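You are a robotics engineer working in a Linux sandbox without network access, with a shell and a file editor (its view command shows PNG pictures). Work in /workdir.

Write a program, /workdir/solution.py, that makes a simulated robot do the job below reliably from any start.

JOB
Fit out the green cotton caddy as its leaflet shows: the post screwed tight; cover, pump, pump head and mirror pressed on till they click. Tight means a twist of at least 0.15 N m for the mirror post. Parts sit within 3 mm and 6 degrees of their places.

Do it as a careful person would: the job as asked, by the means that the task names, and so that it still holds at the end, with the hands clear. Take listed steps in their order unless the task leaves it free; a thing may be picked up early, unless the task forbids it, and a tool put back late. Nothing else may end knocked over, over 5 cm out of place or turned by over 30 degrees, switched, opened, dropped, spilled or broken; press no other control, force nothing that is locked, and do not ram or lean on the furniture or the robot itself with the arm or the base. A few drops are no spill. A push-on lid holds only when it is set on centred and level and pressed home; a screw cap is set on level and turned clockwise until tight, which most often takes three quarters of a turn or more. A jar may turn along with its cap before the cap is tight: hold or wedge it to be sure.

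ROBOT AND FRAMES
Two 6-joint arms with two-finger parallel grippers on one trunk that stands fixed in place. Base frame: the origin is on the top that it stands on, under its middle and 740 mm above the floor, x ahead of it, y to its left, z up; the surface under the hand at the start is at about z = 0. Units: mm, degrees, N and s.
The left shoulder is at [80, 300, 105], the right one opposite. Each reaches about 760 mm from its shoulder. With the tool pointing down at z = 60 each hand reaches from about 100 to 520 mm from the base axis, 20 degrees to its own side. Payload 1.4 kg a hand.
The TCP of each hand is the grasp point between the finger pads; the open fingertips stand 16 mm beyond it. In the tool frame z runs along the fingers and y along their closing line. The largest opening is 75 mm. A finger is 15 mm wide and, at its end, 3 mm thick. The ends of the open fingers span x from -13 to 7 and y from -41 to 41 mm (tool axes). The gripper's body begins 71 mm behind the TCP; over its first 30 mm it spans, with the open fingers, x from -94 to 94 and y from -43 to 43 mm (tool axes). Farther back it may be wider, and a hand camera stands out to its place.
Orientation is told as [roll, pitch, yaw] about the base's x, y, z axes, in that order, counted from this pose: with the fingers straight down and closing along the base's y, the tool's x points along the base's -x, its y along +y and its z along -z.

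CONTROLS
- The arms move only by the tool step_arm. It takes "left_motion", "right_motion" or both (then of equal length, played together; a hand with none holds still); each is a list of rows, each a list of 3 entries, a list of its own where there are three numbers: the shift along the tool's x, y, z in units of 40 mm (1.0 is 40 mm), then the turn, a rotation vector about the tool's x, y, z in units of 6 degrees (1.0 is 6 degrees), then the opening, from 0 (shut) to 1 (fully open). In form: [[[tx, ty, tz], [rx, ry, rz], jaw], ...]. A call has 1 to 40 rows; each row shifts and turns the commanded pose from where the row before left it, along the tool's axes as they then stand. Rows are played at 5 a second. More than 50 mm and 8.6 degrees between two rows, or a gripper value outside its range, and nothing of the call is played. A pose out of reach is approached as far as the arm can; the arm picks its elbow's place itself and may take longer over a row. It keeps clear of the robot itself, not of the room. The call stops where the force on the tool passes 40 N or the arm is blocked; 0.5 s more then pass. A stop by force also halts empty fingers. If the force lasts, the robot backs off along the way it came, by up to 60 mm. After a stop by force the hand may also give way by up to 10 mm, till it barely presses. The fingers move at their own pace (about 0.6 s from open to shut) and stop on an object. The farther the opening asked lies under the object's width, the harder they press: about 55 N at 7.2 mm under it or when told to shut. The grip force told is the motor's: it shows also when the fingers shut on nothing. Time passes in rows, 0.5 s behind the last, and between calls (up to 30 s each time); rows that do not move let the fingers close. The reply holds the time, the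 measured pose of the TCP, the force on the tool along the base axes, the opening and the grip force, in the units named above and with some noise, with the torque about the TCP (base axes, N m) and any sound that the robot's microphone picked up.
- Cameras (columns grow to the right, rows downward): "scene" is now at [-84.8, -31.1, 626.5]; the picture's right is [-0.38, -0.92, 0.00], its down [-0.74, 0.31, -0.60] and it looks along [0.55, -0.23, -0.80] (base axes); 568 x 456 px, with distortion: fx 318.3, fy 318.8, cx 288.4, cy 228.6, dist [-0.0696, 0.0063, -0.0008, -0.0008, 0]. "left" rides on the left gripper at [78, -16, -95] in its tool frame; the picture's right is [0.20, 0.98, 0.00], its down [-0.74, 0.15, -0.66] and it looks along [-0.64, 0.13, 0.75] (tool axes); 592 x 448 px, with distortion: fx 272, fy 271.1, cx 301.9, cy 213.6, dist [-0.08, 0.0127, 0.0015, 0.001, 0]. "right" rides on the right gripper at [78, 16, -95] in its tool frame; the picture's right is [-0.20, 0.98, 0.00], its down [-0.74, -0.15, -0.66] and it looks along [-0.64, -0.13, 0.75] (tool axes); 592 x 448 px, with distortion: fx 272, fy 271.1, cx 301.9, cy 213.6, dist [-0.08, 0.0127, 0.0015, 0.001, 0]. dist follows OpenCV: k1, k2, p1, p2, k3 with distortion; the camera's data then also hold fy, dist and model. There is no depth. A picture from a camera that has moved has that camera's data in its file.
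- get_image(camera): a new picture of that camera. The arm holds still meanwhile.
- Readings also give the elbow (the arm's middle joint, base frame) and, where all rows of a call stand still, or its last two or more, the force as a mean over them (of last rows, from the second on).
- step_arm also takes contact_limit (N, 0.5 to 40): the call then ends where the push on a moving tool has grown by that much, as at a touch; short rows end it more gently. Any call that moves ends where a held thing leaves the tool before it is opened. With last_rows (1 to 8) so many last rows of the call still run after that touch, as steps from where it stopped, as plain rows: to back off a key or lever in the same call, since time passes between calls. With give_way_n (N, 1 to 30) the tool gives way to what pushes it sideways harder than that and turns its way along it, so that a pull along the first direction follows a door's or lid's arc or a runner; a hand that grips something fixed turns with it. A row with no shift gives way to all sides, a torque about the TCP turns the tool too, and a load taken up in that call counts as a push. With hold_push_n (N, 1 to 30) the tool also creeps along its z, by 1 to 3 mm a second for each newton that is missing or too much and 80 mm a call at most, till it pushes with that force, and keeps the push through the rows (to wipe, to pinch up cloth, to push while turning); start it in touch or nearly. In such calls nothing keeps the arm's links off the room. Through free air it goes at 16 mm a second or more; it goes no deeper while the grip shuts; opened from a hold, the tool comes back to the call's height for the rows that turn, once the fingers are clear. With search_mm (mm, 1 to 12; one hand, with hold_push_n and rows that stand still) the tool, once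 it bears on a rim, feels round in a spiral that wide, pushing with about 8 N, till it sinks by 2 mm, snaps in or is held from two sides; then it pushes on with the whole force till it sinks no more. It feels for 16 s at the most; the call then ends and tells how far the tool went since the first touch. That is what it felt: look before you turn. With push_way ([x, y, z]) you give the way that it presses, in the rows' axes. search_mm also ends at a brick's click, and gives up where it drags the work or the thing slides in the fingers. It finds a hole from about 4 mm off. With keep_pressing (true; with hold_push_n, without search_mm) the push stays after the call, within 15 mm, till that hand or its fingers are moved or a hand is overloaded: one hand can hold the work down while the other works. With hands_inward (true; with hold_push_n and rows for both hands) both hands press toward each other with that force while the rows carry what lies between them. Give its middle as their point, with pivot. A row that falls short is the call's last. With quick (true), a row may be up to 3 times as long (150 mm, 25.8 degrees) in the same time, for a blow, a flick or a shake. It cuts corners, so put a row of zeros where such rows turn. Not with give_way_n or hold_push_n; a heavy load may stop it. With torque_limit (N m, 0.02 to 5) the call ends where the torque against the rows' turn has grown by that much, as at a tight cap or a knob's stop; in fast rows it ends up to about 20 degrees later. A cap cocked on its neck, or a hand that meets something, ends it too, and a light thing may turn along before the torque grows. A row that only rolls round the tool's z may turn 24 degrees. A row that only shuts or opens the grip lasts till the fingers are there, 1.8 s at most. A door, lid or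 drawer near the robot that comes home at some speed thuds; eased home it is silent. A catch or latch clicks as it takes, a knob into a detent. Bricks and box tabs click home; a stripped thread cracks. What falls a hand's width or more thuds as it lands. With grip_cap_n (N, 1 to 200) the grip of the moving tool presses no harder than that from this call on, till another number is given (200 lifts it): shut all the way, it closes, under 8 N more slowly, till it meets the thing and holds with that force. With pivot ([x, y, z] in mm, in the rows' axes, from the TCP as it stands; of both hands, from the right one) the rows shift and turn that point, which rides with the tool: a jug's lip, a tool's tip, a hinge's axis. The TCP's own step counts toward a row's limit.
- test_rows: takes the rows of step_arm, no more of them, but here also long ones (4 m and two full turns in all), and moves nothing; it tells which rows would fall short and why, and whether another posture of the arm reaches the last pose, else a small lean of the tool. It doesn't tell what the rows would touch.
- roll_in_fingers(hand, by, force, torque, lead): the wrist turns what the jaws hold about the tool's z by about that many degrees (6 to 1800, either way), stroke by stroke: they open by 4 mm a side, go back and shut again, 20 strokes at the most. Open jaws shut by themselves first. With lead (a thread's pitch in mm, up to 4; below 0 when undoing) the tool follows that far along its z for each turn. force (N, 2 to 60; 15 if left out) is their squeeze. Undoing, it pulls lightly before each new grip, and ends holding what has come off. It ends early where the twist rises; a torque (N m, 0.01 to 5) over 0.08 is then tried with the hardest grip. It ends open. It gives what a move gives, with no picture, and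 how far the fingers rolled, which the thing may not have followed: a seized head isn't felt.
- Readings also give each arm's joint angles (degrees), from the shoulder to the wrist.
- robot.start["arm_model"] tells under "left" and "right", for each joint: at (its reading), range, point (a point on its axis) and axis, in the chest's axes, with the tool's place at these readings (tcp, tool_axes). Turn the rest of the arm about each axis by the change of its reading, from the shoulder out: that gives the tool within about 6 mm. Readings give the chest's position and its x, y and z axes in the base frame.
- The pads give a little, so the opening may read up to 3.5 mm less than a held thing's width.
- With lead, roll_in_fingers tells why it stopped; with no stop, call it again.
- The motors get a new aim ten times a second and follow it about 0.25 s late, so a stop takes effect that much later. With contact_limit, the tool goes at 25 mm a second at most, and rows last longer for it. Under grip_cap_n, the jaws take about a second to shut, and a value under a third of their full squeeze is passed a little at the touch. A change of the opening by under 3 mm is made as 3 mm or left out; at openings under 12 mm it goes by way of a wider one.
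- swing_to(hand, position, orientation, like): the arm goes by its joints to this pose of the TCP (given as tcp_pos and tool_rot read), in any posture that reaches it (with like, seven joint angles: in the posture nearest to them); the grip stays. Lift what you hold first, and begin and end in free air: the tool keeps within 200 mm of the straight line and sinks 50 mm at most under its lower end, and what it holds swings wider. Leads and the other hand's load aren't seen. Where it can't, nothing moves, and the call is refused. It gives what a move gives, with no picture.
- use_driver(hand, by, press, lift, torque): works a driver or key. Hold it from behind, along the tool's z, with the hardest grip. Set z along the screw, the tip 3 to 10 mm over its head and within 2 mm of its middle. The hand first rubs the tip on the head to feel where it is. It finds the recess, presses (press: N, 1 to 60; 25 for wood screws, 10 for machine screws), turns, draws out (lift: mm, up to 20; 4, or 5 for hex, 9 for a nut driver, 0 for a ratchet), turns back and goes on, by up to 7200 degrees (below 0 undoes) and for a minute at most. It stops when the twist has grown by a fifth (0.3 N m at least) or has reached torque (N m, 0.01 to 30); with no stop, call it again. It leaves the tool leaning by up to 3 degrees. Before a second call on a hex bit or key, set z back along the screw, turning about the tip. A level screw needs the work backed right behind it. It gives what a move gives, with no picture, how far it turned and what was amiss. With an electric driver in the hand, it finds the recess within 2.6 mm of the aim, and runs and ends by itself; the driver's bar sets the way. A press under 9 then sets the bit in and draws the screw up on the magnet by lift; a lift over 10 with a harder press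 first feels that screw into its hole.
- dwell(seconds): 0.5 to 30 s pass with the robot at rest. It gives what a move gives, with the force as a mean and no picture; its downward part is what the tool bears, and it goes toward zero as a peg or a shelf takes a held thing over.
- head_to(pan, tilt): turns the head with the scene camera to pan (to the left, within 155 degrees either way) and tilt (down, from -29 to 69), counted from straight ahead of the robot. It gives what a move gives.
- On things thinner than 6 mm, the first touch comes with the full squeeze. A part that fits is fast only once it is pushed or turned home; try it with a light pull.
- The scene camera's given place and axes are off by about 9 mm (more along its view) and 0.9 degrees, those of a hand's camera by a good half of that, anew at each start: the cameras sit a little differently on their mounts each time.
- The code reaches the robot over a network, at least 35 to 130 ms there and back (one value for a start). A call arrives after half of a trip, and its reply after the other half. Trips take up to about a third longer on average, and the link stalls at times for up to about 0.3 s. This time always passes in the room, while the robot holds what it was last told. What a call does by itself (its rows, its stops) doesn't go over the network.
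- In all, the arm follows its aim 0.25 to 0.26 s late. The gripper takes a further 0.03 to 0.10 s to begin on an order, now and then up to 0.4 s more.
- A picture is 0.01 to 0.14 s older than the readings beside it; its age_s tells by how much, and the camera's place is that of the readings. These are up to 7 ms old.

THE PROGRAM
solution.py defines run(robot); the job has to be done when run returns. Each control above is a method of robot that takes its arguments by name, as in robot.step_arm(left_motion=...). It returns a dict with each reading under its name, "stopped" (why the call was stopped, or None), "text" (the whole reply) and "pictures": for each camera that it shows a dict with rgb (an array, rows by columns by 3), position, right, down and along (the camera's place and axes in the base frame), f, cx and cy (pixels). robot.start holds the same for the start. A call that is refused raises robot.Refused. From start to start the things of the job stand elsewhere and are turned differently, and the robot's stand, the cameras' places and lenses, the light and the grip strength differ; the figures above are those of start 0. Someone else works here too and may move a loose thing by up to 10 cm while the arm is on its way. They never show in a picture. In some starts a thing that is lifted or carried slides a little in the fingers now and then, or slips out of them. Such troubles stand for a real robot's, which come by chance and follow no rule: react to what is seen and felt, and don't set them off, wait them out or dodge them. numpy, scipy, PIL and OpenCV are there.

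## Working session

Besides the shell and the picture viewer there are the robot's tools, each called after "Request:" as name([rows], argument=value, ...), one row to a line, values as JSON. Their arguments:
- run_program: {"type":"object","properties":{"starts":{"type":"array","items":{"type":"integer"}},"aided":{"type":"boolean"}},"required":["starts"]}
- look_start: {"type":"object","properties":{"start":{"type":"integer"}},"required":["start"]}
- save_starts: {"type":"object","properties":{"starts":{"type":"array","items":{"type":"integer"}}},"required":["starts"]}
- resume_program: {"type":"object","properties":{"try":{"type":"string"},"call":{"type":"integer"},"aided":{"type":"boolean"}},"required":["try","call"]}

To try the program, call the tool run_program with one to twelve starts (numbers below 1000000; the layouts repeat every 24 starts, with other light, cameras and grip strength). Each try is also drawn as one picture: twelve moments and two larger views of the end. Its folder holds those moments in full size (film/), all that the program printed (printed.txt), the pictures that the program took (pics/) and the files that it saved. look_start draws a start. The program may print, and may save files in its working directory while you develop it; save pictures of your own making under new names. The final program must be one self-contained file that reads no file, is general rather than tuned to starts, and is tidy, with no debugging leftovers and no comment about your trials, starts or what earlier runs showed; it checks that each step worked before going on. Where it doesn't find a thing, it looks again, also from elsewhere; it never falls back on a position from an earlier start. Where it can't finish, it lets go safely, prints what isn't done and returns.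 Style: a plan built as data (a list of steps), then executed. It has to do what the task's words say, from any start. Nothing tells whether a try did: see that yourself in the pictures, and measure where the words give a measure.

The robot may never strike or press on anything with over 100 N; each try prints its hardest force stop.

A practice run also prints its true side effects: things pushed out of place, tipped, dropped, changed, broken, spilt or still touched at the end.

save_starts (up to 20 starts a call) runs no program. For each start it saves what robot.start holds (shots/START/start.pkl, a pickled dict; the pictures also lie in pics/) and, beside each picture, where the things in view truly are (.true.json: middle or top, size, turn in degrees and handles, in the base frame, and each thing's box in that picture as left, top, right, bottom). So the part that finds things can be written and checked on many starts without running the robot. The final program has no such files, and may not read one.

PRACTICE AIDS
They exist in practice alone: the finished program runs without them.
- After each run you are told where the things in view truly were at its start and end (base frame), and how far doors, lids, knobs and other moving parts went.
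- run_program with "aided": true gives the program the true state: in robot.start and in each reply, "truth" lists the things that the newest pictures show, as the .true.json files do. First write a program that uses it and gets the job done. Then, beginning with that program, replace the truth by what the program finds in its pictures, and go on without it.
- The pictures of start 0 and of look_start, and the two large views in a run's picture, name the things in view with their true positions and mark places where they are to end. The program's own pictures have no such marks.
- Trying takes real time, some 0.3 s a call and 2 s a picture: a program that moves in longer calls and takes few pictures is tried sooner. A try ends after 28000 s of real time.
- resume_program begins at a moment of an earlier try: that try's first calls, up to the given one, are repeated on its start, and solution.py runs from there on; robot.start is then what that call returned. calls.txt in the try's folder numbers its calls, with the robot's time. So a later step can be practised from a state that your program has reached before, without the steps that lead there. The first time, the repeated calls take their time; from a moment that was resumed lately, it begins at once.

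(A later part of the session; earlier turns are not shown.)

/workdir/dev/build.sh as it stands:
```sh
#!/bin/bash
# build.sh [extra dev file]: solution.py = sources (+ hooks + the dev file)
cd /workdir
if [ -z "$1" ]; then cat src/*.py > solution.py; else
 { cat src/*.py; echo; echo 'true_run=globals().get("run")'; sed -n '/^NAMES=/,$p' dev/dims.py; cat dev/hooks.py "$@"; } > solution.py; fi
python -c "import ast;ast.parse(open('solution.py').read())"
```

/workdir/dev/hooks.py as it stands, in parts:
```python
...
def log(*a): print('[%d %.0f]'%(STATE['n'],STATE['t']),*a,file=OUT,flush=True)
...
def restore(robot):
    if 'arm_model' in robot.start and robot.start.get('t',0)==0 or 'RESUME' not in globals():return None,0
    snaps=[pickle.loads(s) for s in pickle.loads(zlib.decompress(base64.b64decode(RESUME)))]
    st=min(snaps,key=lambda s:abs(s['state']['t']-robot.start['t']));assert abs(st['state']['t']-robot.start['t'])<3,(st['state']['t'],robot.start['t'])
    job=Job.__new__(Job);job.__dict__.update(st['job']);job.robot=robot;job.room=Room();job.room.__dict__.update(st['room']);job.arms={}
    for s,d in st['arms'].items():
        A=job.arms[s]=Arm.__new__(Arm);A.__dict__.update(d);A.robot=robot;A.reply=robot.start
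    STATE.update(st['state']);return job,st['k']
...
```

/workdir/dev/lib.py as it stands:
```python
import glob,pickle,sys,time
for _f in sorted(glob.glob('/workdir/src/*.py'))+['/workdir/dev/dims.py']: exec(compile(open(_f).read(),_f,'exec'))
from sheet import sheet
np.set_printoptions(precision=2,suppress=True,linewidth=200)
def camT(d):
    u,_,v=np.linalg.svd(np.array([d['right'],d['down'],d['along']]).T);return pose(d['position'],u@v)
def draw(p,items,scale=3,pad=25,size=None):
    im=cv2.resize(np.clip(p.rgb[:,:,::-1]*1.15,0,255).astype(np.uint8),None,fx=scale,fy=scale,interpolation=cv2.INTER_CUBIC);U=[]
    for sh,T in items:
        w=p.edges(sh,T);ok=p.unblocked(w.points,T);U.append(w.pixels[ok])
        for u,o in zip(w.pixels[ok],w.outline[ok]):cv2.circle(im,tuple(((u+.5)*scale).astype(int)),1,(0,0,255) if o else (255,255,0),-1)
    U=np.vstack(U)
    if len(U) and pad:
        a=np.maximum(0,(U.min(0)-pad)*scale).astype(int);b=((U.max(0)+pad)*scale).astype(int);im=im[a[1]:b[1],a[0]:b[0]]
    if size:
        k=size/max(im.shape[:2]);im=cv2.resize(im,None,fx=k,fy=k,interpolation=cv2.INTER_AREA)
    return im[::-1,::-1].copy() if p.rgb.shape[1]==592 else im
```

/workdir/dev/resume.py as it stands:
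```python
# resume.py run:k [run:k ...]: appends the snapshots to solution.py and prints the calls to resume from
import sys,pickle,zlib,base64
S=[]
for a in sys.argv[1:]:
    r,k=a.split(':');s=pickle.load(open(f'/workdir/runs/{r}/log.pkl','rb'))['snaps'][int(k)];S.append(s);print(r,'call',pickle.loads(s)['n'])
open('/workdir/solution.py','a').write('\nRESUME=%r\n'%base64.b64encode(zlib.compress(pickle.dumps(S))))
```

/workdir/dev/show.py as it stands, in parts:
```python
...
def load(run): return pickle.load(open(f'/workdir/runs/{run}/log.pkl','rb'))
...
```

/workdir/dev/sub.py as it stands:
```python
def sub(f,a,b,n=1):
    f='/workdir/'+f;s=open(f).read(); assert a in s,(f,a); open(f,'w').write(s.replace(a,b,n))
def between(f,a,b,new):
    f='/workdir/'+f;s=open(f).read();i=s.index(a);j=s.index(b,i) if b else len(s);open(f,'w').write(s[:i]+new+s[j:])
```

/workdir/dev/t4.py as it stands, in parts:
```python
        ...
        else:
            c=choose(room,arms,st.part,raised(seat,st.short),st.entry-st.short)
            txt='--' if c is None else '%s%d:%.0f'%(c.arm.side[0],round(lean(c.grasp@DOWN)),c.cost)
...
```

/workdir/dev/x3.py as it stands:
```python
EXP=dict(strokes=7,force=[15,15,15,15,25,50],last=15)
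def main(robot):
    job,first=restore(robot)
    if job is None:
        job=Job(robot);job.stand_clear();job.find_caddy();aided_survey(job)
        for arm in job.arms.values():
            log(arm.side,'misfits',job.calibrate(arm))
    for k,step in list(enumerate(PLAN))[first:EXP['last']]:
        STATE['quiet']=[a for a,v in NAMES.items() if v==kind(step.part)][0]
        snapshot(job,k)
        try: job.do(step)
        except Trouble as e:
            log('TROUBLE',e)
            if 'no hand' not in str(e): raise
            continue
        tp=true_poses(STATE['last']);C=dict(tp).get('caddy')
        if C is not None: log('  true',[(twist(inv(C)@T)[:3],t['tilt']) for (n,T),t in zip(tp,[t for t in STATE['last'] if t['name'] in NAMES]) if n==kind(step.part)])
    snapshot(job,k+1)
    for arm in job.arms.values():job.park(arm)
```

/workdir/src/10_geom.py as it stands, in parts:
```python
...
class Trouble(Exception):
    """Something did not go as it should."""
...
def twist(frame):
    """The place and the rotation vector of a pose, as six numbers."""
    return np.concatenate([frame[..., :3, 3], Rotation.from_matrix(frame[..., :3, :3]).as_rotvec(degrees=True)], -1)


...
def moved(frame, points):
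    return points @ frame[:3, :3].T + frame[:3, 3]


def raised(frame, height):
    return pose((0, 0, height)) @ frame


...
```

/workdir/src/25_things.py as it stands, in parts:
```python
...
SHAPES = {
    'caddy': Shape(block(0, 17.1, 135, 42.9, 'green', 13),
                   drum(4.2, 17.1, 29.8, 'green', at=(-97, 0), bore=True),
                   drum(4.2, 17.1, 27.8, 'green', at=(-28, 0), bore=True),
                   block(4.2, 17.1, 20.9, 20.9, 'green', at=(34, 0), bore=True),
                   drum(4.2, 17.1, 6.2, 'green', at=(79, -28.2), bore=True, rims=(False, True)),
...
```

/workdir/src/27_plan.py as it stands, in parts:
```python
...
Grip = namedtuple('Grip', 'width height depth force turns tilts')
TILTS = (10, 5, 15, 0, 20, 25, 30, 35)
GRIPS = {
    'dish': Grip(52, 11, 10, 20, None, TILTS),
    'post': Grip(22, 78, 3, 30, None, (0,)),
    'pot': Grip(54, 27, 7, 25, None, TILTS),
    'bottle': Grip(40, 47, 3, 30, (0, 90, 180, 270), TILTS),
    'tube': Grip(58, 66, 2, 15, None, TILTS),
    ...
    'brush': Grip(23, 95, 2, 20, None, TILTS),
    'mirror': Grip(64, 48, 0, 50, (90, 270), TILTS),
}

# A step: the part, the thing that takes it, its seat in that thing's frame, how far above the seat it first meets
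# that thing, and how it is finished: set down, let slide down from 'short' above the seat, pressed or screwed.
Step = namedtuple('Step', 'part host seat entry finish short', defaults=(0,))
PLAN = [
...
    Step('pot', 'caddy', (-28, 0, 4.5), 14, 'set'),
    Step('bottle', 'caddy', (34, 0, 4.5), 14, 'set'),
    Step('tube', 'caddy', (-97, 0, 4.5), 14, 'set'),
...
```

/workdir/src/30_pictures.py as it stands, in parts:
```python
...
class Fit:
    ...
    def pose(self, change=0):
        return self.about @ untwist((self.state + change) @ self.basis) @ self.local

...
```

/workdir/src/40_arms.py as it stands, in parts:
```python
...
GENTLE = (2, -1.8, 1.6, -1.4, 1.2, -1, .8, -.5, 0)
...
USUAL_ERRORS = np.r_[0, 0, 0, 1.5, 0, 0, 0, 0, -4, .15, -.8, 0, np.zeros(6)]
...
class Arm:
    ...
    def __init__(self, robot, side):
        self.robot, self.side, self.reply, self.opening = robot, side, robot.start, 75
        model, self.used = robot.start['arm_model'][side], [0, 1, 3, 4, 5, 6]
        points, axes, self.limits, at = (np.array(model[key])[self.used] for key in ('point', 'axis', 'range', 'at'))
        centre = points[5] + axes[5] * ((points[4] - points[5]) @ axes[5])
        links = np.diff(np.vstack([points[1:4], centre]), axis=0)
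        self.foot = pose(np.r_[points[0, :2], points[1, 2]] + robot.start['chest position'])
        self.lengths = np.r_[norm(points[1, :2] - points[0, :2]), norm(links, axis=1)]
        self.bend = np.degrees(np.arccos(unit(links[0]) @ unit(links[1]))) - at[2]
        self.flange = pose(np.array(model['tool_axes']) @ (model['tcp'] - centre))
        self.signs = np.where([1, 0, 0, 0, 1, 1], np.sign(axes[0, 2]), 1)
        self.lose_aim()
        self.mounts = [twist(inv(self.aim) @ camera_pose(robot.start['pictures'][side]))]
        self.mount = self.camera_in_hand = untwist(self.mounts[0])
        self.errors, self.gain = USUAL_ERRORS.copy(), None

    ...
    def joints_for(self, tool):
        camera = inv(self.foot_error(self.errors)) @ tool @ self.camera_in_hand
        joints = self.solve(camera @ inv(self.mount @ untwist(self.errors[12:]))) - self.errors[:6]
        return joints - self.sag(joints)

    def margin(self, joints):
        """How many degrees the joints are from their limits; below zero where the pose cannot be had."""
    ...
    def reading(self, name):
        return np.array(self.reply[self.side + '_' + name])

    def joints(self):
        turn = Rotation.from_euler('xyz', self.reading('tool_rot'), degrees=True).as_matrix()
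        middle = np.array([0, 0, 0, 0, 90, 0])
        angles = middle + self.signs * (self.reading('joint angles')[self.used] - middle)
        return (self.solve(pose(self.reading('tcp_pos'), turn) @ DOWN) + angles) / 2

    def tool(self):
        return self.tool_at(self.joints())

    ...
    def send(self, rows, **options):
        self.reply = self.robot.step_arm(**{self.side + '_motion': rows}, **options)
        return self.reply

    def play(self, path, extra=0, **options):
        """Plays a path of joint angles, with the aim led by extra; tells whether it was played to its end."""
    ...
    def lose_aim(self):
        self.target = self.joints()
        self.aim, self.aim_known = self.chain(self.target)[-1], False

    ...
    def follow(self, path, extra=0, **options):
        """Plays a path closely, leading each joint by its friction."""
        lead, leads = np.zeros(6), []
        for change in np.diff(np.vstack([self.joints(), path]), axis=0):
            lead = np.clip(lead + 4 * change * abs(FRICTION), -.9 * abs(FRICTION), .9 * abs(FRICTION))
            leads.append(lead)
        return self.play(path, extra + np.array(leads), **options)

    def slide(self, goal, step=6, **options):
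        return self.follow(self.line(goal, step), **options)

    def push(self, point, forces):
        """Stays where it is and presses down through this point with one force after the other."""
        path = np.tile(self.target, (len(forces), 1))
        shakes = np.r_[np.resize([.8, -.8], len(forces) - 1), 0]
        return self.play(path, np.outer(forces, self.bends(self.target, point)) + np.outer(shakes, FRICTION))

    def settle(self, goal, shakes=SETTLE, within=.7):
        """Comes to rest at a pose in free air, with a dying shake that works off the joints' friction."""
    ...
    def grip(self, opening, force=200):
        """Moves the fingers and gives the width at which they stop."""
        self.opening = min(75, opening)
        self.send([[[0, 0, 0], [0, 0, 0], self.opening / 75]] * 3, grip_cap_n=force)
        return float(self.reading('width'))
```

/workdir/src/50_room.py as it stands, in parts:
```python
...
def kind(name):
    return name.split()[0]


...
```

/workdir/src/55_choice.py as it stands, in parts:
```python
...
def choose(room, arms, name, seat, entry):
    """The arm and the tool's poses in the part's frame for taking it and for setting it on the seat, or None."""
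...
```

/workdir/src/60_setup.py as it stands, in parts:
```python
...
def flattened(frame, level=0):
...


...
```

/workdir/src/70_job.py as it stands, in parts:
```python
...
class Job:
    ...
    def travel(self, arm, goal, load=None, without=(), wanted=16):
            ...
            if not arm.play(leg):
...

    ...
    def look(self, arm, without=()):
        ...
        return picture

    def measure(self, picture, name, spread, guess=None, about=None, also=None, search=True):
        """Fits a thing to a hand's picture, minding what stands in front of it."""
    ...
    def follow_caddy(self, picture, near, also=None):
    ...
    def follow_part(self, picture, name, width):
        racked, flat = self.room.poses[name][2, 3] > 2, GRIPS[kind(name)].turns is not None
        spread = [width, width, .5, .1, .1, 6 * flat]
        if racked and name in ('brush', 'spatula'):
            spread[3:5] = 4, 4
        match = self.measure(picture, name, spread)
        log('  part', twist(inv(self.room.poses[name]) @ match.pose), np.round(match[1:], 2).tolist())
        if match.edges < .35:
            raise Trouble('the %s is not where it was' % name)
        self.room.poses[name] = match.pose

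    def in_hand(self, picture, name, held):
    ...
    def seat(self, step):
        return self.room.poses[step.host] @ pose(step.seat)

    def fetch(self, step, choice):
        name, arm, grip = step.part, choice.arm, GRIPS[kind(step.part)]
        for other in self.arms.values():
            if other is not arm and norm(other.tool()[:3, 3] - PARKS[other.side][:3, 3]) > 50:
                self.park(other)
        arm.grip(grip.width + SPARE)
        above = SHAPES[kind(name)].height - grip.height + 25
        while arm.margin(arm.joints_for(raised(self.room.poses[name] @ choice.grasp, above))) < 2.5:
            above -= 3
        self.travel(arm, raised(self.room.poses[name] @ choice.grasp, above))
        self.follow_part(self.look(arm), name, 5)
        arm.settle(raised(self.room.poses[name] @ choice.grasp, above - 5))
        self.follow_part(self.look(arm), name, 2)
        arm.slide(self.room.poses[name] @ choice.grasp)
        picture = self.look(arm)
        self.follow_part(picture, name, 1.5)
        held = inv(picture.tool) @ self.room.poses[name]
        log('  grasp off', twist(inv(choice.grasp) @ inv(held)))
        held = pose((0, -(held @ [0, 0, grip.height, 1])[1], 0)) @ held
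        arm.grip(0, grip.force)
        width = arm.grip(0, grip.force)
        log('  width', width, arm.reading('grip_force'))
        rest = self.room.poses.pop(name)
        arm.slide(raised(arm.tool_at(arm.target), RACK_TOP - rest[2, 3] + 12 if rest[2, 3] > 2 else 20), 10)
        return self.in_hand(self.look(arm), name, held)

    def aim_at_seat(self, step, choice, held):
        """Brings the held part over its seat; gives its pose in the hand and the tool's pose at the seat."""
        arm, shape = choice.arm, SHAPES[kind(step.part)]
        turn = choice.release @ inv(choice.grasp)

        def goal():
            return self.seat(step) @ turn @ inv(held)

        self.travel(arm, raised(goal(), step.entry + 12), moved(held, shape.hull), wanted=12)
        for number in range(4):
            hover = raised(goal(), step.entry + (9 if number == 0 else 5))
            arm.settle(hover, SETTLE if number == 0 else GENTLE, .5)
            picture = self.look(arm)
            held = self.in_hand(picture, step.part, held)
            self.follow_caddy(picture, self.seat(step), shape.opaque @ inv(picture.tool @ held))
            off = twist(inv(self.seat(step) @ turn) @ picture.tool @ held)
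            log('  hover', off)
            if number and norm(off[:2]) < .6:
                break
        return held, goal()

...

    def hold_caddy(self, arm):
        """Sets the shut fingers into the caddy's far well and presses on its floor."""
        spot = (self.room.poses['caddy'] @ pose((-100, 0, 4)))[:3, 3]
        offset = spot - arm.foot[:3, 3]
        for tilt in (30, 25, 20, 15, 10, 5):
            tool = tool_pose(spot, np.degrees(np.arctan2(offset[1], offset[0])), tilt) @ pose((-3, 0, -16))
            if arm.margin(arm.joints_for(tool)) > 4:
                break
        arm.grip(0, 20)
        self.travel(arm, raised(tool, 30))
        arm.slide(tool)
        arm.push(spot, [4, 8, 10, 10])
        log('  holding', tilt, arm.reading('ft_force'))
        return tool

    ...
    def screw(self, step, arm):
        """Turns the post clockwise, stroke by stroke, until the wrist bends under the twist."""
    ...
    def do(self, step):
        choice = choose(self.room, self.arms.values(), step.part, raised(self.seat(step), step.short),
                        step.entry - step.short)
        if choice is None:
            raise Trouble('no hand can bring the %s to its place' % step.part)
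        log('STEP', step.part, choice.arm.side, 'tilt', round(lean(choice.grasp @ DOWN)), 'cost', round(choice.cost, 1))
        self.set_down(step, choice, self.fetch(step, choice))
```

```bash
cd /workdir; python dev/show.py 013_start18 519:pump 533:pump 587:head 607:head 617:head 621:head 661:lid 484:bundle 448:pads
```

```text
Traceback (most recent call last):
  File "/workdir/dev/show.py", line 15, in <module>
    P=next(p for p in L['pics'] if p['n']==int(n));im=cv2.imdecode(P['data']['rgb'],1)[:,:,::-1];im=im[::-1,::-1] if im.shape[1]==592 else im
StopIteration
```

View /workdir/v/s.png

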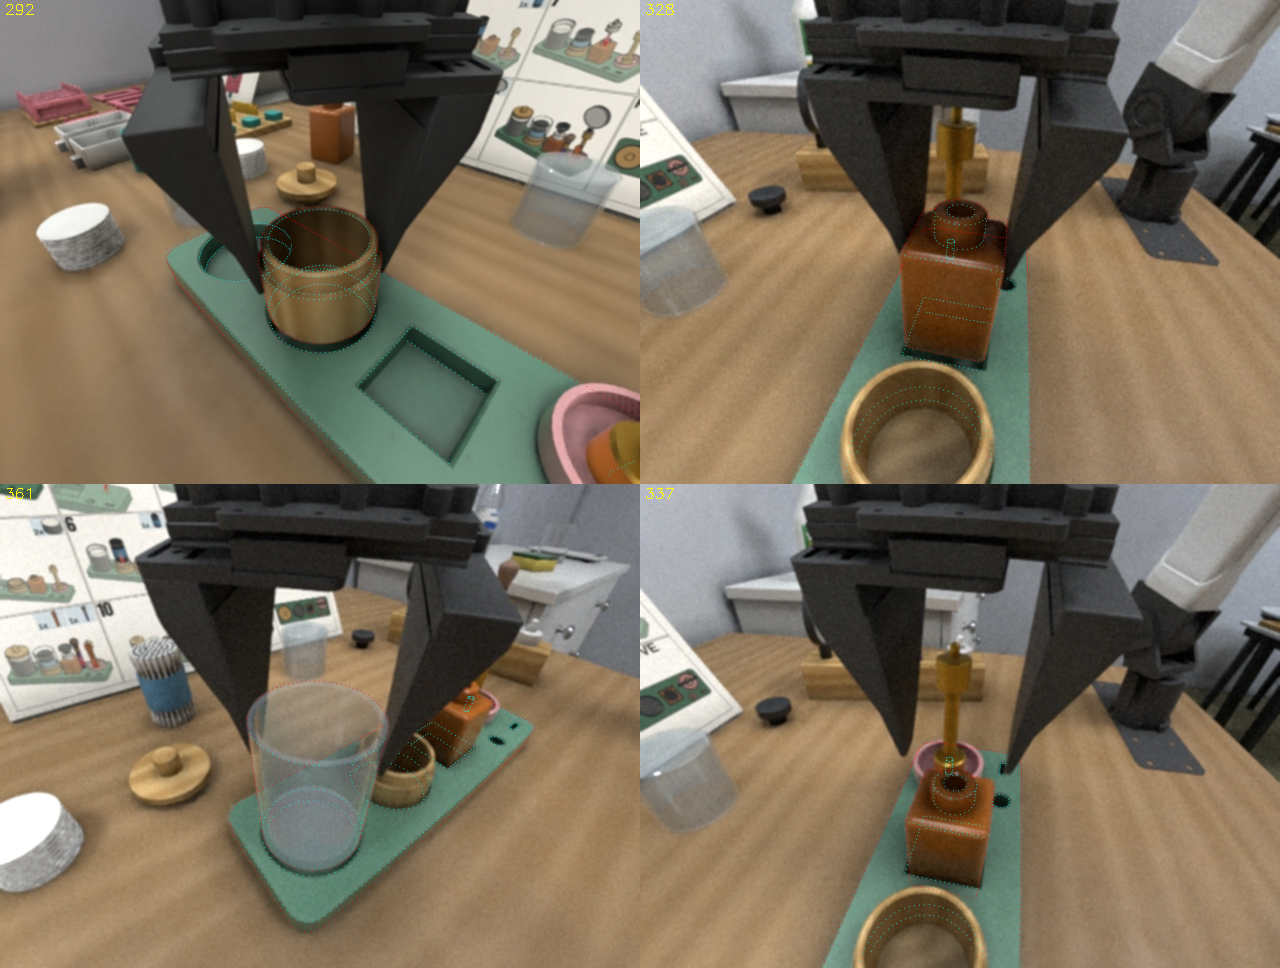

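```bash
cd /workdir; python dev/show.py 013_start18 519:pump 533:pump 588:head 607:head 617:head 621 661:lid 484:bundle 448:pads
```

```text
(no output)
```

View /workdir/v/s.png

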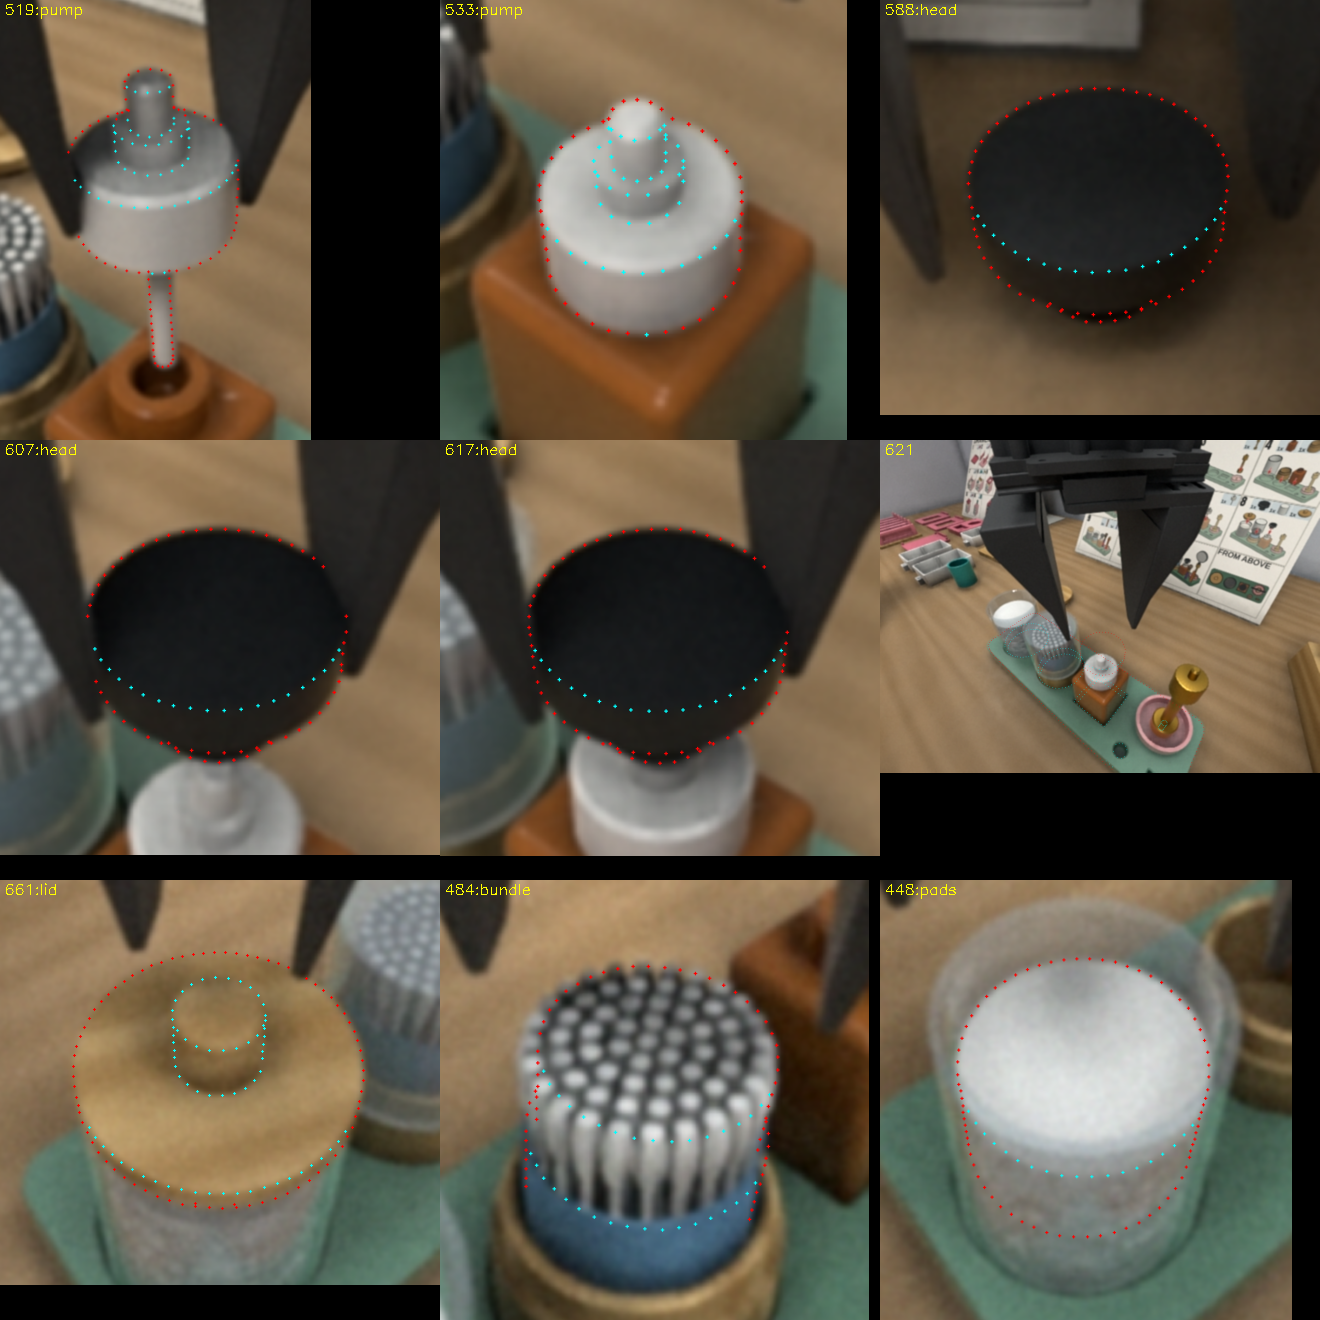

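```bash
cd /workdir; python - <<'E'
import pickle,json
t=json.load(open('shots/18/pics/000_scene.true.json'))['things']
print([(x['name'],x['size'],x['foot_top_z']) for x in t])
E
cat > /tmp/e.py <<'E'
exec(open('/workdir/dev/sub.py').read())
between('src/27_plan.py','PLAN = [','RACK_TOP','''PLAN = [
    Step('dish', 'caddy', (99, 13, 19), 14, 'set'),
    Step('post', 'caddy', (99, 13, 22.4), 10, 'screw'),
    Step('pot', 'caddy', (-28, 0, 5), 13, 'set'),
    Step('bottle', 'caddy', (34, 0, 5), 13, 'set'),
    Step('tube', 'caddy', (-97, 0, 5), 13, 'set'),
    Step('pads 1', 'tube', (0, 0, 4), 74, 'set', 60),
    Step('pads 2', 'tube', (0, 0, 34), 44, 'set', 30),
    Step('bundle', 'pot', (0, 0, 4), 36, 'set'),
    Step('pump', 'bottle', (0, 0, 18), 52, 'press'),
    Step('cover', 'pot', (0, 0, 30), 46, 'press'),
    Step('head', 'pump', (0, 0, 61), 9, 'press'),
    Step('lid', 'tube', (0, 0, 71), 7, 'set'),
    Step('brush', 'caddy', (79, -28.2, 5), 13, 'set'),
    Step('spatula', 'caddy', (114, -28.2, 5), 13, 'set'),
    Step('mirror', 'post', (0, 0, 87), 10, 'press'),
]
''')
E
python /tmp/e.py
cat > dev/x4.py <<'E'
def main(robot):
    job,first=restore(robot);R=job.room
    R.poses['pump']=raised(R.poses['pump'],-10.3)
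    step=PLAN[10];STATE['quiet']='pump head'
    choice=choose(R,job.arms.values(),step.part,job.seat(step),step.entry);arm=choice.arm
    held=job.fetch(step,choice);held,goal=job.aim_at_seat(step,choice,held);sh=SHAPES['head']
    def see(tag):
        p=job.look(arm);h=job.in_hand(p,'head',held)
        m=job.measure(p,'pump',[1.5,1.5,.4,.5,.5,0],about=job.seat(step),also=sh.opaque@inv(p.tool@h));s=m.pose@pose(step.seat)
        log(tag,'vis',((p.tool@h)[:3,3]-s[:3,3]),'host',s[:3,3]-job.seat(step)[:3,3],np.round(m[1:],2).tolist());return s
    s=see('hover');R.poses['pump']=s@inv(pose(step.seat));goal=job.seat(step)@choice.release@inv(choice.grasp)@inv(held)
    goal=pose(job.seat(step)[:3,3]-(goal@held)[:3,3])@goal
    def off():return (arm.tool()@held)[:3,3]-job.seat(step)[:3,3]
    rnd=np.random.default_rng(0);rim=9
    for i in range(26):
        xy=rnd.normal(0,.7,2);now=arm.tool()
        T=[raised(now,max(0,rim+2-off()[2]))]+[pose((*xy,z))@goal for z in (rim+3,rim+3,rim+1,rim-1,rim-3,rim-4,rim-4)]
        arm.follow(arm.joints_for(np.array(T)))
        log('peck',xy,off(),arm.reading('ft_force'))
        if i%3==0:see('   ')
    for xy in ((1.5,0),(0,1.5),(-1.5,0),(0,-1.5)):
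        arm.slide(raised(arm.tool(),12));arm.settle(pose((*xy,rim+5))@goal,GENTLE,1);arm.slide(pose((*xy,rim))@goal,3);log('at',xy,off())
        arm.send([[[0,0,0],[0,0,0],0]]*5,hold_push_n=8,search_mm=4,push_way=list(-arm.tool()[2,:3]));arm.lose_aim()
        log('searched',off(),arm.reading('ft_force'));see('   ')
E
dev/build.sh dev/x4.py; python dev/resume.py 013_start18:10
```

```text
[('caddy base', [270.0, 86.0, 32.0], [0.0, 32.0]), ('ring dish', [52.0, 52.0, 13.0], [0.0, 13.0]), ('pad tube', [58.0, 58.0, 78.0], [0.0, 78.0]), ('bud pot', [54.0, 54.0, 40.0], [0.0, 40.0]), ('toner bottle', [40.0, 40.0, 69.0], [0.0, 69.0]), ('cotton pad stack', [50.0, 50.0, 30.0], [0.0, 30.0]), ('cotton pad stack', [50.0, 50.0, 30.0], [0.0, 30.0]), ('cotton bud bundle', [41.0, 41.0, 72.0], [0.0, 72.0]), ('tube lid', [58.0, 58.0, 28.0], [0.0, 28.0]), ('face brush', [23.0, 23.0, 107.0], [24.0, 131.0]), ('cream spatula', [18.0, 4.0, 88.0], [24.0, 112.0]), ('mirror post', [24.0, 24.0, 97.0], [0.0, 97.0]), ('toner pump', [29.0, 29.0, 69.0], [4.0, 73.0]), ('bud cover', [54.0, 54.0, 54.0], [0.0, 54.0]), ('pump head', [34.0, 34.0, 21.0], [0.0, 21.0]), ('swivel mirror', [64.0, 14.0, 80.0], [44.0, 124.0])]
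013_start18 call 577
```

Request:
resume_program(try="013_start18", call=577, aided=true)

```text
start 18: the program ran to its end; ended at 1295 s after 95 calls; force stops 0; side effects: cc head is still touched; picture: runs/014_start18/film.png
truly, at the start (base frame, mm): caddy base middle [260.0, -42.0, 16.0], turned -92.0 degrees; ring dish middle [360.0, -75.0, 7.0], turned -76.0 degrees; pad tube middle [284.0, 148.0, 39.0], turned -92.0 degrees; bud pot middle [424.0, 7.0, 20.0], turned -92.0 degrees; toner bottle middle [454.0, 141.0, 35.0], turned -82.0 degrees; cotton pad stack middle [192.0, 171.0, 15.0], turned -103.0 degrees; cotton pad stack middle [362.0, 194.0, 15.0], turned -72.0 degrees; cotton bud bundle middle [453.0, 72.0, 36.0], turned -92.0 degrees; tube lid middle [371.0, 102.0, 14.0], turned -90.0 degrees; face brush middle [334.0, -305.0, 78.0], turned -79.0 degrees; cream spatula middle [384.0, -295.0, 68.0], turned 15.0 degrees; mirror post middle [221.0, -230.0, 49.0], turned -96.0 degrees; toner pump middle [284.0, -315.0, 39.0], turned -79.0 degrees; bud cover middle [452.0, -89.0, 27.0], turned -79.0 degrees; pump head middle [462.0, -206.0, 11.0], turned -69.0 degrees; swivel mirror middle [439.0, -285.0, 84.0], turned -79.0 degrees
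truly, at the end (base frame, mm): caddy base middle [261.0, -43.0, 16.0], turned -92.0 degrees; ring dish middle [270.0, -141.0, 25.0], turned -75.0 degrees; pad tube middle [264.0, 55.0, 44.0], turned -109.0 degrees; bud pot middle [261.0, -15.0, 25.0], turned -92.0 degrees; toner bottle middle [260.0, -76.0, 40.0], turned 178.0 degrees; cotton pad stack middle [264.0, 54.0, 24.0], turned -139.0 degrees; cotton pad stack middle [263.0, 55.0, 54.0], turned -104.0 degrees; cotton bud bundle middle [261.0, -15.0, 45.0], turned -120.0 degrees; tube lid middle [371.0, 102.0, 14.0], turned -90.0 degrees; face brush middle [333.0, -305.0, 78.0], turned -79.0 degrees; cream spatula middle [383.0, -295.0, 68.0], turned 15.0 degrees; mirror post middle [270.0, -142.0, 71.0], turned -30.0 degrees; toner pump middle [260.0, -76.0, 58.0], turned -41.0 degrees; bud cover middle [261.0, -15.0, 62.0], turned -52.0 degrees; pump head middle [260.0, -76.0, 94.0], turned -32.0 degrees; swivel mirror middle [438.0, -285.0, 84.0], turned -79.0 degrees
```

```bash
cd /workdir; grep -v ' held \[\| caddy \[\| part \[' runs/014_start18/out.txt | tr -s ' ' | cut -c1-260
```

```text
[588 1099] grasp off [ 0.3 -1.1 -2.1 -0. -0.1 0.2]
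[590 1102] width 32.4 51.1
[597 1115] hover [-1.5 -0.7 18.9 -0.6 0. 0.4]
[601 1123] hover [-0.6 -0. 13.9 -0.4 0.2 -0.1]
[605 1130] hover [ 1. 0.4 13.9 -0.1 0.3 0.2]
[608 1136] hover [ 1. 0. 14.2 0.1 0.1 -0.4]
[609 1136] hover vis [-0.3 -1.9 13.8] host [0.9 1.2 0.3] [0.65, 0.82, 102.0]
[610 1139] peck [ 0.1 -0.1] [-0.2 -0.1 7.3] [0.7 0.6 2.1]
[611 1139] vis [ 0.2 -0.1 7.3] host [-0.5 0.1 0.1] [0.7, 0.82, 94.0]
[612 1141] peck [0.4 0.1] [ 0.8 -1.2 6. ] [1.6 2.5 4.7]
[613 1144] peck [-0.4 0.3] [-0.4 -0.3 6.4] [2.2 1.6 3.6]
[614 1146] peck [0.9 0.7] [ 1.4 -0.2 7. ] [1.1 0.6 2.9]
[615 1146] vis [ 0.2 -0.1 7. ] host [ 1. -0.1 0.2] [0.71, 0.81, 95.0]
[616 1148] peck [-0.5 -0.9] [-0.7 -0.5 7.5] [3.1 1.9 3.2]
[617 1150] peck [-0.4 0. ] [-0.5 -0.6 6. ] [1.8 1.4 3.7]
[618 1153] peck [-1.6 -0.2] [-1.5 0.8 7.6] [2.8 1.6 4.3]
[619 1153] vis [-0.9 1.3 7.8] host [-0.8 -0.6 -0. ] [0.69, 0.78, 94.0]
[620 1155] peck [-0.9 -0.5] [-0.2 -0.9 6.1] [0.9 1.9 3.9]
[621 1158] peck [-0.4 -0.2] [-0.2 0.3 6.9] [-0.6 0. 3. ]
[622 1160] peck [0.3 0.7] [-0.1 0.5 6.1] [2.3 2.5 3.7]
[623 1160] vis [ 0.2 -0.1 6. ] host [-0.4 0.3 0.1] [0.73, 0.78, 94.0]
[624 1162] peck [-0.1 1. ] [-0.7 0.6 7.1] [1.3 2.2 2.8]
[625 1164] peck [-0.5 0.2] [-0.4 0.2 6.9] [2. 2.1 3. ]
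[626 1167] peck [0.6 0.1] [ 0.6 -0. 6.1] [0.6 2.4 4.7]
[627 1167] vis [ 0.3 -0. 5.9] host [ 0.1 -0.1 0.1] [0.73, 0.76, 94.0]
[628 1169] peck [-0.5 -0.6] [-0.5 0. 6.8] [2.9 2.9 3.5]
[629 1172] peck [-0.3 0.2] [-0.2 0. 7. ] [0.6 0.6 3. ]
[630 1174] peck [-0.7 -0.1] [-0.6 -0. 6.5] [2.8 1. 3.3]
[631 1174] vis [ 0.1 -0.1 6.6] host [-0.8 0.5 0.1] [0.72, 0.78, 95.0]
[632 1176] peck [-0.1 0.4] [-0.6 -0. 7. ] [0.8 0.8 3.8]
[633 1179] peck [0.2 0.2] [-0.5 -0.1 6.2] [1.1 1.9 4. ]
[634 1181] peck [-0.5 -0.1] [-1.1 -0.1 6.7] [3.3 3.5 3.2]
[635 1181] vis [-0. -0.2 6.8] host [-1. 0.5 0.1] [0.72, 0.78, 93.0]
[636 1184] peck [0.5 1. ] [-0.2 0.4 6.1] [2. 2.2 5. ]
[637 1186] peck [-0.9 1.1] [-1.4 0.9 6.8] [3.6 1.8 3. ]
[638 1188] peck [0.9 0.5] [ 0.1 -0.2 5.8] [-4. -1.3 1.4]
[639 1188] vis [ 0.2 -0.1 6. ] host [-0.1 0.1 0.1] [0.72, 0.76, 94.0]
[640 1190] peck [ 0.2 -0.2] [ 0.2 -0.3 6. ] [1.7 2.9 4.4]
[641 1193] peck [1. 1.4] [-1. 0.9 7. ] [-0.3 -0.3 3.1]
[642 1195] peck [1.3 0.9] [ 0.2 -0.1 7.3] [0.4 0.9 3.7]
[643 1195] vis [ 0.1 -0.1 7.3] host [0. 0. 0.2] [0.73, 0.81, 94.0]
[644 1198] peck [ 0.3 -0.8] [-0. -0.5 6. ] [1.4 1.8 3.2]
[649 1207] at (1.5, 0) [ 1.8 0.7 11.4]
[650 1212] SAYS step_arm stopped in row 5 (right hand): it sank and bears again, or is held from two sides; the commanded pose is now the measured one the right tool went since the first touch: [-0.3, -0.1, -5.5] | heard: snap | stopped in row 5 (right hand): 
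[650 1212] searched [ 0.4 -0.1 -0.2] [-0.5 -0.6 0.2]
[651 1212] vis [ 0.2 -0.1 -0. ] host [-0.1 -0.1 0.2] [0.61, 0.74, 74.0]
[656 1222] at (0, 1.5) [-0.1 1.1 9.5]
[657 1240] SAYS step_arm None the right tool went since the first touch: [0.1, 0.4, -0.2]
[657 1240] searched [-0.3 1.3 -0.9] [ 1.5 -0.5 11.3]
[658 1240] vis [ 0.5 0.1 -0.8] host [-1. 1.3 0.1] [0.65, 0.78, 74.0]
[663 1249] at (-1.5, 0) [-1.7 -0.5 11.4]
[664 1267] SAYS step_arm None the right tool went since the first touch: [0.2, 0.5, -0.1]
[664 1267] searched [ 1.5 0.2 -0.9] [-0.6 1.3 10.7]
[665 1267] vis [ 0.5 0.1 -0.6] host [ 0.8 -0.2 0.1] [0.63, 0.74, 76.0]
[670 1277] at (0, -1.5) [-0.9 -1.8 7.8]
[671 1295] SAYS step_arm None the right tool went since the first touch: [0.0, 0.5, -0.2]
[671 1295] searched [ 2.1 0.3 -1. ] [ 2. 2.9 12.3]
[672 1295] vis [ 0.4 0.1 -0.6] host [ 1.4 -0.2 0.1] [0.63, 0.74, 76.0]
[672 1295] real s 229
```

```bash
cd /workdir; cat > /tmp/e.py <<'E'
exec(open('/workdir/dev/sub.py').read())
between('src/27_plan.py','# A step:','RACK_TOP','''# A step: the part, the thing that takes it, its seat in that thing's frame, the heights over the seat at which it has
# to pass a rim, and how it is finished: set down, let slide down a tube, pressed till it clicks or screwed tight.
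Step = namedtuple('Step', 'part host seat rims finish')
PLAN = [
    Step('dish', 'caddy', (99, 13, 19), (13,), 'set'),
    Step('post', 'caddy', (99, 13, 22.4), (10,), 'screw'),
    Step('pot', 'caddy', (-28, 0, 5), (13,), 'set'),
    Step('bottle', 'caddy', (34, 0, 5), (13,), 'set'),
    Step('tube', 'caddy', (-97, 0, 5), (13,), 'set'),
    Step('pads 1', 'tube', (0, 0, 4), (74,), 'slide'),
    Step('pads 2', 'tube', (0, 0, 34), (44,), 'slide'),
    Step('bundle', 'pot', (0, 0, 4), (36,), 'set'),
    Step('pump', 'bottle', (0, 0, 18), (51, 11), 'press'),
    Step('cover', 'pot', (0, 0, 30), (46, 10), 'press'),
    Step('head', 'pump', (0, 0, 61), (9,), 'press'),
    Step('lid', 'tube', (0, 0, 71), (7,), 'set'),
    Step('brush', 'caddy', (79, -28.2, 5), (13,), 'set'),
    Step('spatula', 'caddy', (114, -28.2, 5), (13,), 'set'),
    Step('mirror', 'post', (0, 0, 87), (10,), 'press'),
]
''')
sub('src/27_plan.py',"'mirror': Grip(64, 48, 0, 50, (90, 270), TILTS),","'mirror': Grip(10, 42, 2, 50, (0, 180), TILTS),")
sub('src/40_arms.py','''        self.reply = self.robot.step_arm(**{self.side + '_motion': rows}, **options)
''','''        self.reply = self.robot.step_arm(**{self.side + '_motion': rows}, **options)
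        self.clicked |= 'heard: snap' in self.reply['text']
''')
sub('src/40_arms.py','self.errors, self.gain = USUAL_ERRORS.copy(), None','self.errors, self.clicked = USUAL_ERRORS.copy(), False')
between('src/70_job.py','    def aim_at_seat(','    def hold_caddy(','''    def follow_host(self, picture, step, also):
        seat = self.seat(step)
        if step.host == 'caddy':
            return self.follow_caddy(picture, seat, also)
        match = self.measure(picture, step.host, [1.5, 1.5, .4, .5, .5, 1], about=seat, also=also)
        log('  host', twist(inv(seat) @ match.pose @ pose(step.seat)), np.round(match[1:], 2).tolist())
        if match.edges > .35 and match.seen > 20:
            self.room.poses[step.host] = match.pose

    def line_up(self, step, choice, held, first=False):
        """Looks at the held part and its seat; gives its pose in the hand, the tool's pose that seats it, and its offset."""
        picture = self.look(choice.arm)
        held = self.in_hand(picture, step.part, held)
        also = SHAPES[kind(step.part)].opaque @ inv(picture.tool @ held)
        if first and step.host != 'caddy':
            self.follow_caddy(picture, self.seat(step), also)
        self.follow_host(picture, step, also)
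        seat = self.seat(step)
        return held, seat @ choice.release @ inv(held @ choice.grasp), (picture.tool @ held - seat)[:3, 3]

    def insert(self, step, choice, held):
        """Leads the held part past each rim, feeling for the way in; gives its pose in the hand and the tool's goal."""
        arm = choice.arm
        goal = self.seat(step) @ choice.release @ inv(held @ choice.grasp)
        self.travel(arm, raised(goal, step.rims[0] + 16), moved(held, SHAPES[kind(step.part)].hull), wanted=12)
        held, goal, off = self.line_up(step, choice, held, True)
        bias = np.zeros(3)
        for rim in step.rims:
            arm.slide(pose(bias + [0, 0, rim + 4]) @ goal, 4)
            for attempt in range(12):
                aimed = goal
                held, goal, off = self.line_up(step, choice, held)
                log('  at', rim, attempt, off, 'bias', bias, arm.reading('ft_force'))
                if off[2] < rim - 2.5:
                    break
                late = (arm.tool() @ held - aimed @ held)[:3, 3]
                bias[:2] = np.clip(bias[:2] - .6 * late[:2], -2, 2)
                heights = [rim + 3, rim + 3, rim + 1, rim - 1, rim - 3, rim - 5, rim - 7]
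                tools = [raised(arm.tool(), max(0, rim + 2 - off[2]))] + [pose(bias + [0, 0, z]) @ goal for z in heights]
                arm.follow(arm.joints_for(np.array(tools)))
            else:
                raise Trouble('the %s does not go in' % step.part)
        return held, goal

    def set_down(self, step, choice, held):
        arm = choice.arm
        arm.clicked = False
        held, goal = self.insert(step, choice, held)
        point = self.seat(step)[:3, 3]
        arm.slide(raised(goal, step.rims[0] - 14 if step.finish == 'slide' else 0), 4)
        log('  down', (arm.tool() @ held)[:3, 3] - point, arm.reading('ft_force'))
        for force in {'press': (8, 12, 16, 20, 25, 30, 35), 'set': (3,), 'screw': (), 'slide': ()}[step.finish]:
            arm.push(point, [force] * 3)
            log('  push', force, (arm.tool() @ held)[:3, 3] - point, arm.reading('ft_force'))
            if arm.clicked:
                break
        arm.push(point, [0] * 2)
        log('  low', self.line_up(step, choice, held)[2])
        if step.finish == 'screw':
            self.screw(step, arm)
        arm.play(arm.joints()[None])
        arm.grip(GRIPS[kind(step.part)].width + 7)
        self.room.poses[step.part] = self.seat(step) @ choice.release @ inv(choice.grasp)
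        self.fitted.append(step.part)
        lift = SHAPES[kind(step.part)].height - GRIPS[kind(step.part)].height + 25
        while arm.margin(arm.joints_for(raised(arm.tool(), lift))) < 2.5 and lift > 5:
            lift -= 3
        arm.slide(raised(arm.tool(), lift), 8)
        picture = self.look(arm)
        self.follow_caddy(picture, self.seat(step))
        match = self.measure(picture, step.part, [1, 1, 3, 1.5, 1.5, 1])
        log('  seated', twist(inv(self.room.poses[step.part]) @ match.pose), np.round(match[1:], 2).tolist())

''')
sub('src/70_job.py','''        return self.room.poses[step.host] @ pose(step.seat)''','''        seat = self.room.poses[step.host] @ pose(step.seat)
        return flattened(seat, seat[2, 3])''')
sub('src/70_job.py','''        choice = choose(self.room, self.arms.values(), step.part, raised(self.seat(step), step.short),
                        step.entry - step.short)''','''        short = step.rims[0] - 14 if step.finish == 'slide' else 0
        choice = choose(self.room, self.arms.values(), step.part, raised(self.seat(step), short), step.rims[0] - short)''')
sub('src/70_job.py','''        arm.settle(raised(self.room.poses[name] @ choice.grasp, above - 5))
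''','''        arm.slide(raised(self.room.poses[name] @ choice.grasp, above - 8))
''')
sub('src/70_job.py','if match.edges < .35:','if match.edges < .25:')
sub('dev/t4.py','raised(seat,st.short),st.entry-st.short)','raised(seat,sh:=(st.rims[0]-14)*(st.finish=="slide")),st.rims[0]-sh)')
sub('dev/hooks.py',"A.robot=robot;","A.robot=robot;A.clicked=False;")
sub('dev/x3.py',"    for k,step in list(","    else: job.room.poses['pump']=job.room.poses['pump'] if 'pump' not in job.fitted or job.room.poses['pump'][2,3]<28 else raised(job.room.poses['pump'],-10.3)\n    for k,step in list(")
E
python /tmp/e.py; dev/build.sh dev/x3.py; python dev/resume.py 013_start18:10
```

```text
013_start18 call 577
```

Request:
resume_program(try="013_start18", call=577, aided=true)

```text
start 18: the program ran to its end; ended at 1240 s after 132 calls; force stops 0; side effects: cc mirror is still touched; picture: runs/015_start18/film.png
truly, at the start (base frame, mm): caddy base middle [260.0, -42.0, 16.0], turned -92.0 degrees; ring dish middle [360.0, -75.0, 7.0], turned -76.0 degrees; pad tube middle [284.0, 148.0, 39.0], turned -92.0 degrees; bud pot middle [424.0, 7.0, 20.0], turned -92.0 degrees; toner bottle middle [454.0, 141.0, 35.0], turned -82.0 degrees; cotton pad stack middle [192.0, 171.0, 15.0], turned -103.0 degrees; cotton pad stack middle [362.0, 194.0, 15.0], turned -72.0 degrees; cotton bud bundle middle [453.0, 72.0, 36.0], turned -92.0 degrees; tube lid middle [371.0, 102.0, 14.0], turned -90.0 degrees; face brush middle [334.0, -305.0, 78.0], turned -79.0 degrees; cream spatula middle [384.0, -295.0, 68.0], turned 15.0 degrees; mirror post middle [221.0, -230.0, 49.0], turned -96.0 degrees; toner pump middle [284.0, -315.0, 39.0], turned -79.0 degrees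; bud cover middle [452.0, -89.0, 27.0], turned -79.0 degrees; pump head middle [462.0, -206.0, 11.0], turned -69.0 degrees; swivel mirror middle [439.0, -285.0, 84.0], turned -79.0 degrees
truly, at the end (base frame, mm): caddy base middle [261.0, -43.0, 16.0], turned -92.0 degrees; ring dish middle [270.0, -141.0, 25.0], turned -75.0 degrees; pad tube middle [264.0, 55.0, 44.0], turned -109.0 degrees; bud pot middle [261.0, -15.0, 25.0], turned -92.0 degrees; toner bottle middle [259.0, -76.0, 40.0], turned 178.0 degrees; cotton pad stack middle [264.0, 54.0, 24.0], turned -139.0 degrees; cotton pad stack middle [263.0, 55.0, 54.0], turned -104.0 degrees; cotton bud bundle middle [261.0, -15.0, 45.0], turned -120.0 degrees; tube lid middle [264.0, 54.0, 90.0], turned -108.0 degrees; face brush middle [230.0, -121.0, 57.0], turned -31.0 degrees; cream spatula middle [228.0, -156.0, 47.0], turned 88.0 degrees; mirror post middle [270.0, -142.0, 71.0], turned -30.0 degrees; toner pump middle [259.0, -76.0, 58.0], turned -42.0 degrees; bud cover middle [261.0, -15.0, 62.0], turned -52.0 degrees; pump head middle [259.0, -76.0, 94.0], turned -32.0 degrees; swivel mirror middle [270.0, -147.0, 174.0], turned -8.0 degrees
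lution.py", line 1214, in set_down
    held, goal = self.insert(step, choice, held)
                 ~~~~~~~~~~~^^^^^^^^^^^^^^^^^^^^
  File "solution.py", line 1192, in insert
    held, goal, off = self.line_up(step, choice, held, True)
                      ~~~~~~~~~~~~^^^^^^^^^^^^^^^^^^^^^^^^^^
  File "solution.py", line 1182, in line_up
    self.follow_caddy(picture, self.seat(step), also)
    ~~~~~~~~~~~~~~~~~^^^^^^^^^^^^^^^^^^^^^^^^^^^^^^^^
  File "solution.py", line 1113, in follow_caddy
    raise Trouble('the caddy is not where it was')
<run_path>.Trouble: the caddy is not where it was
```

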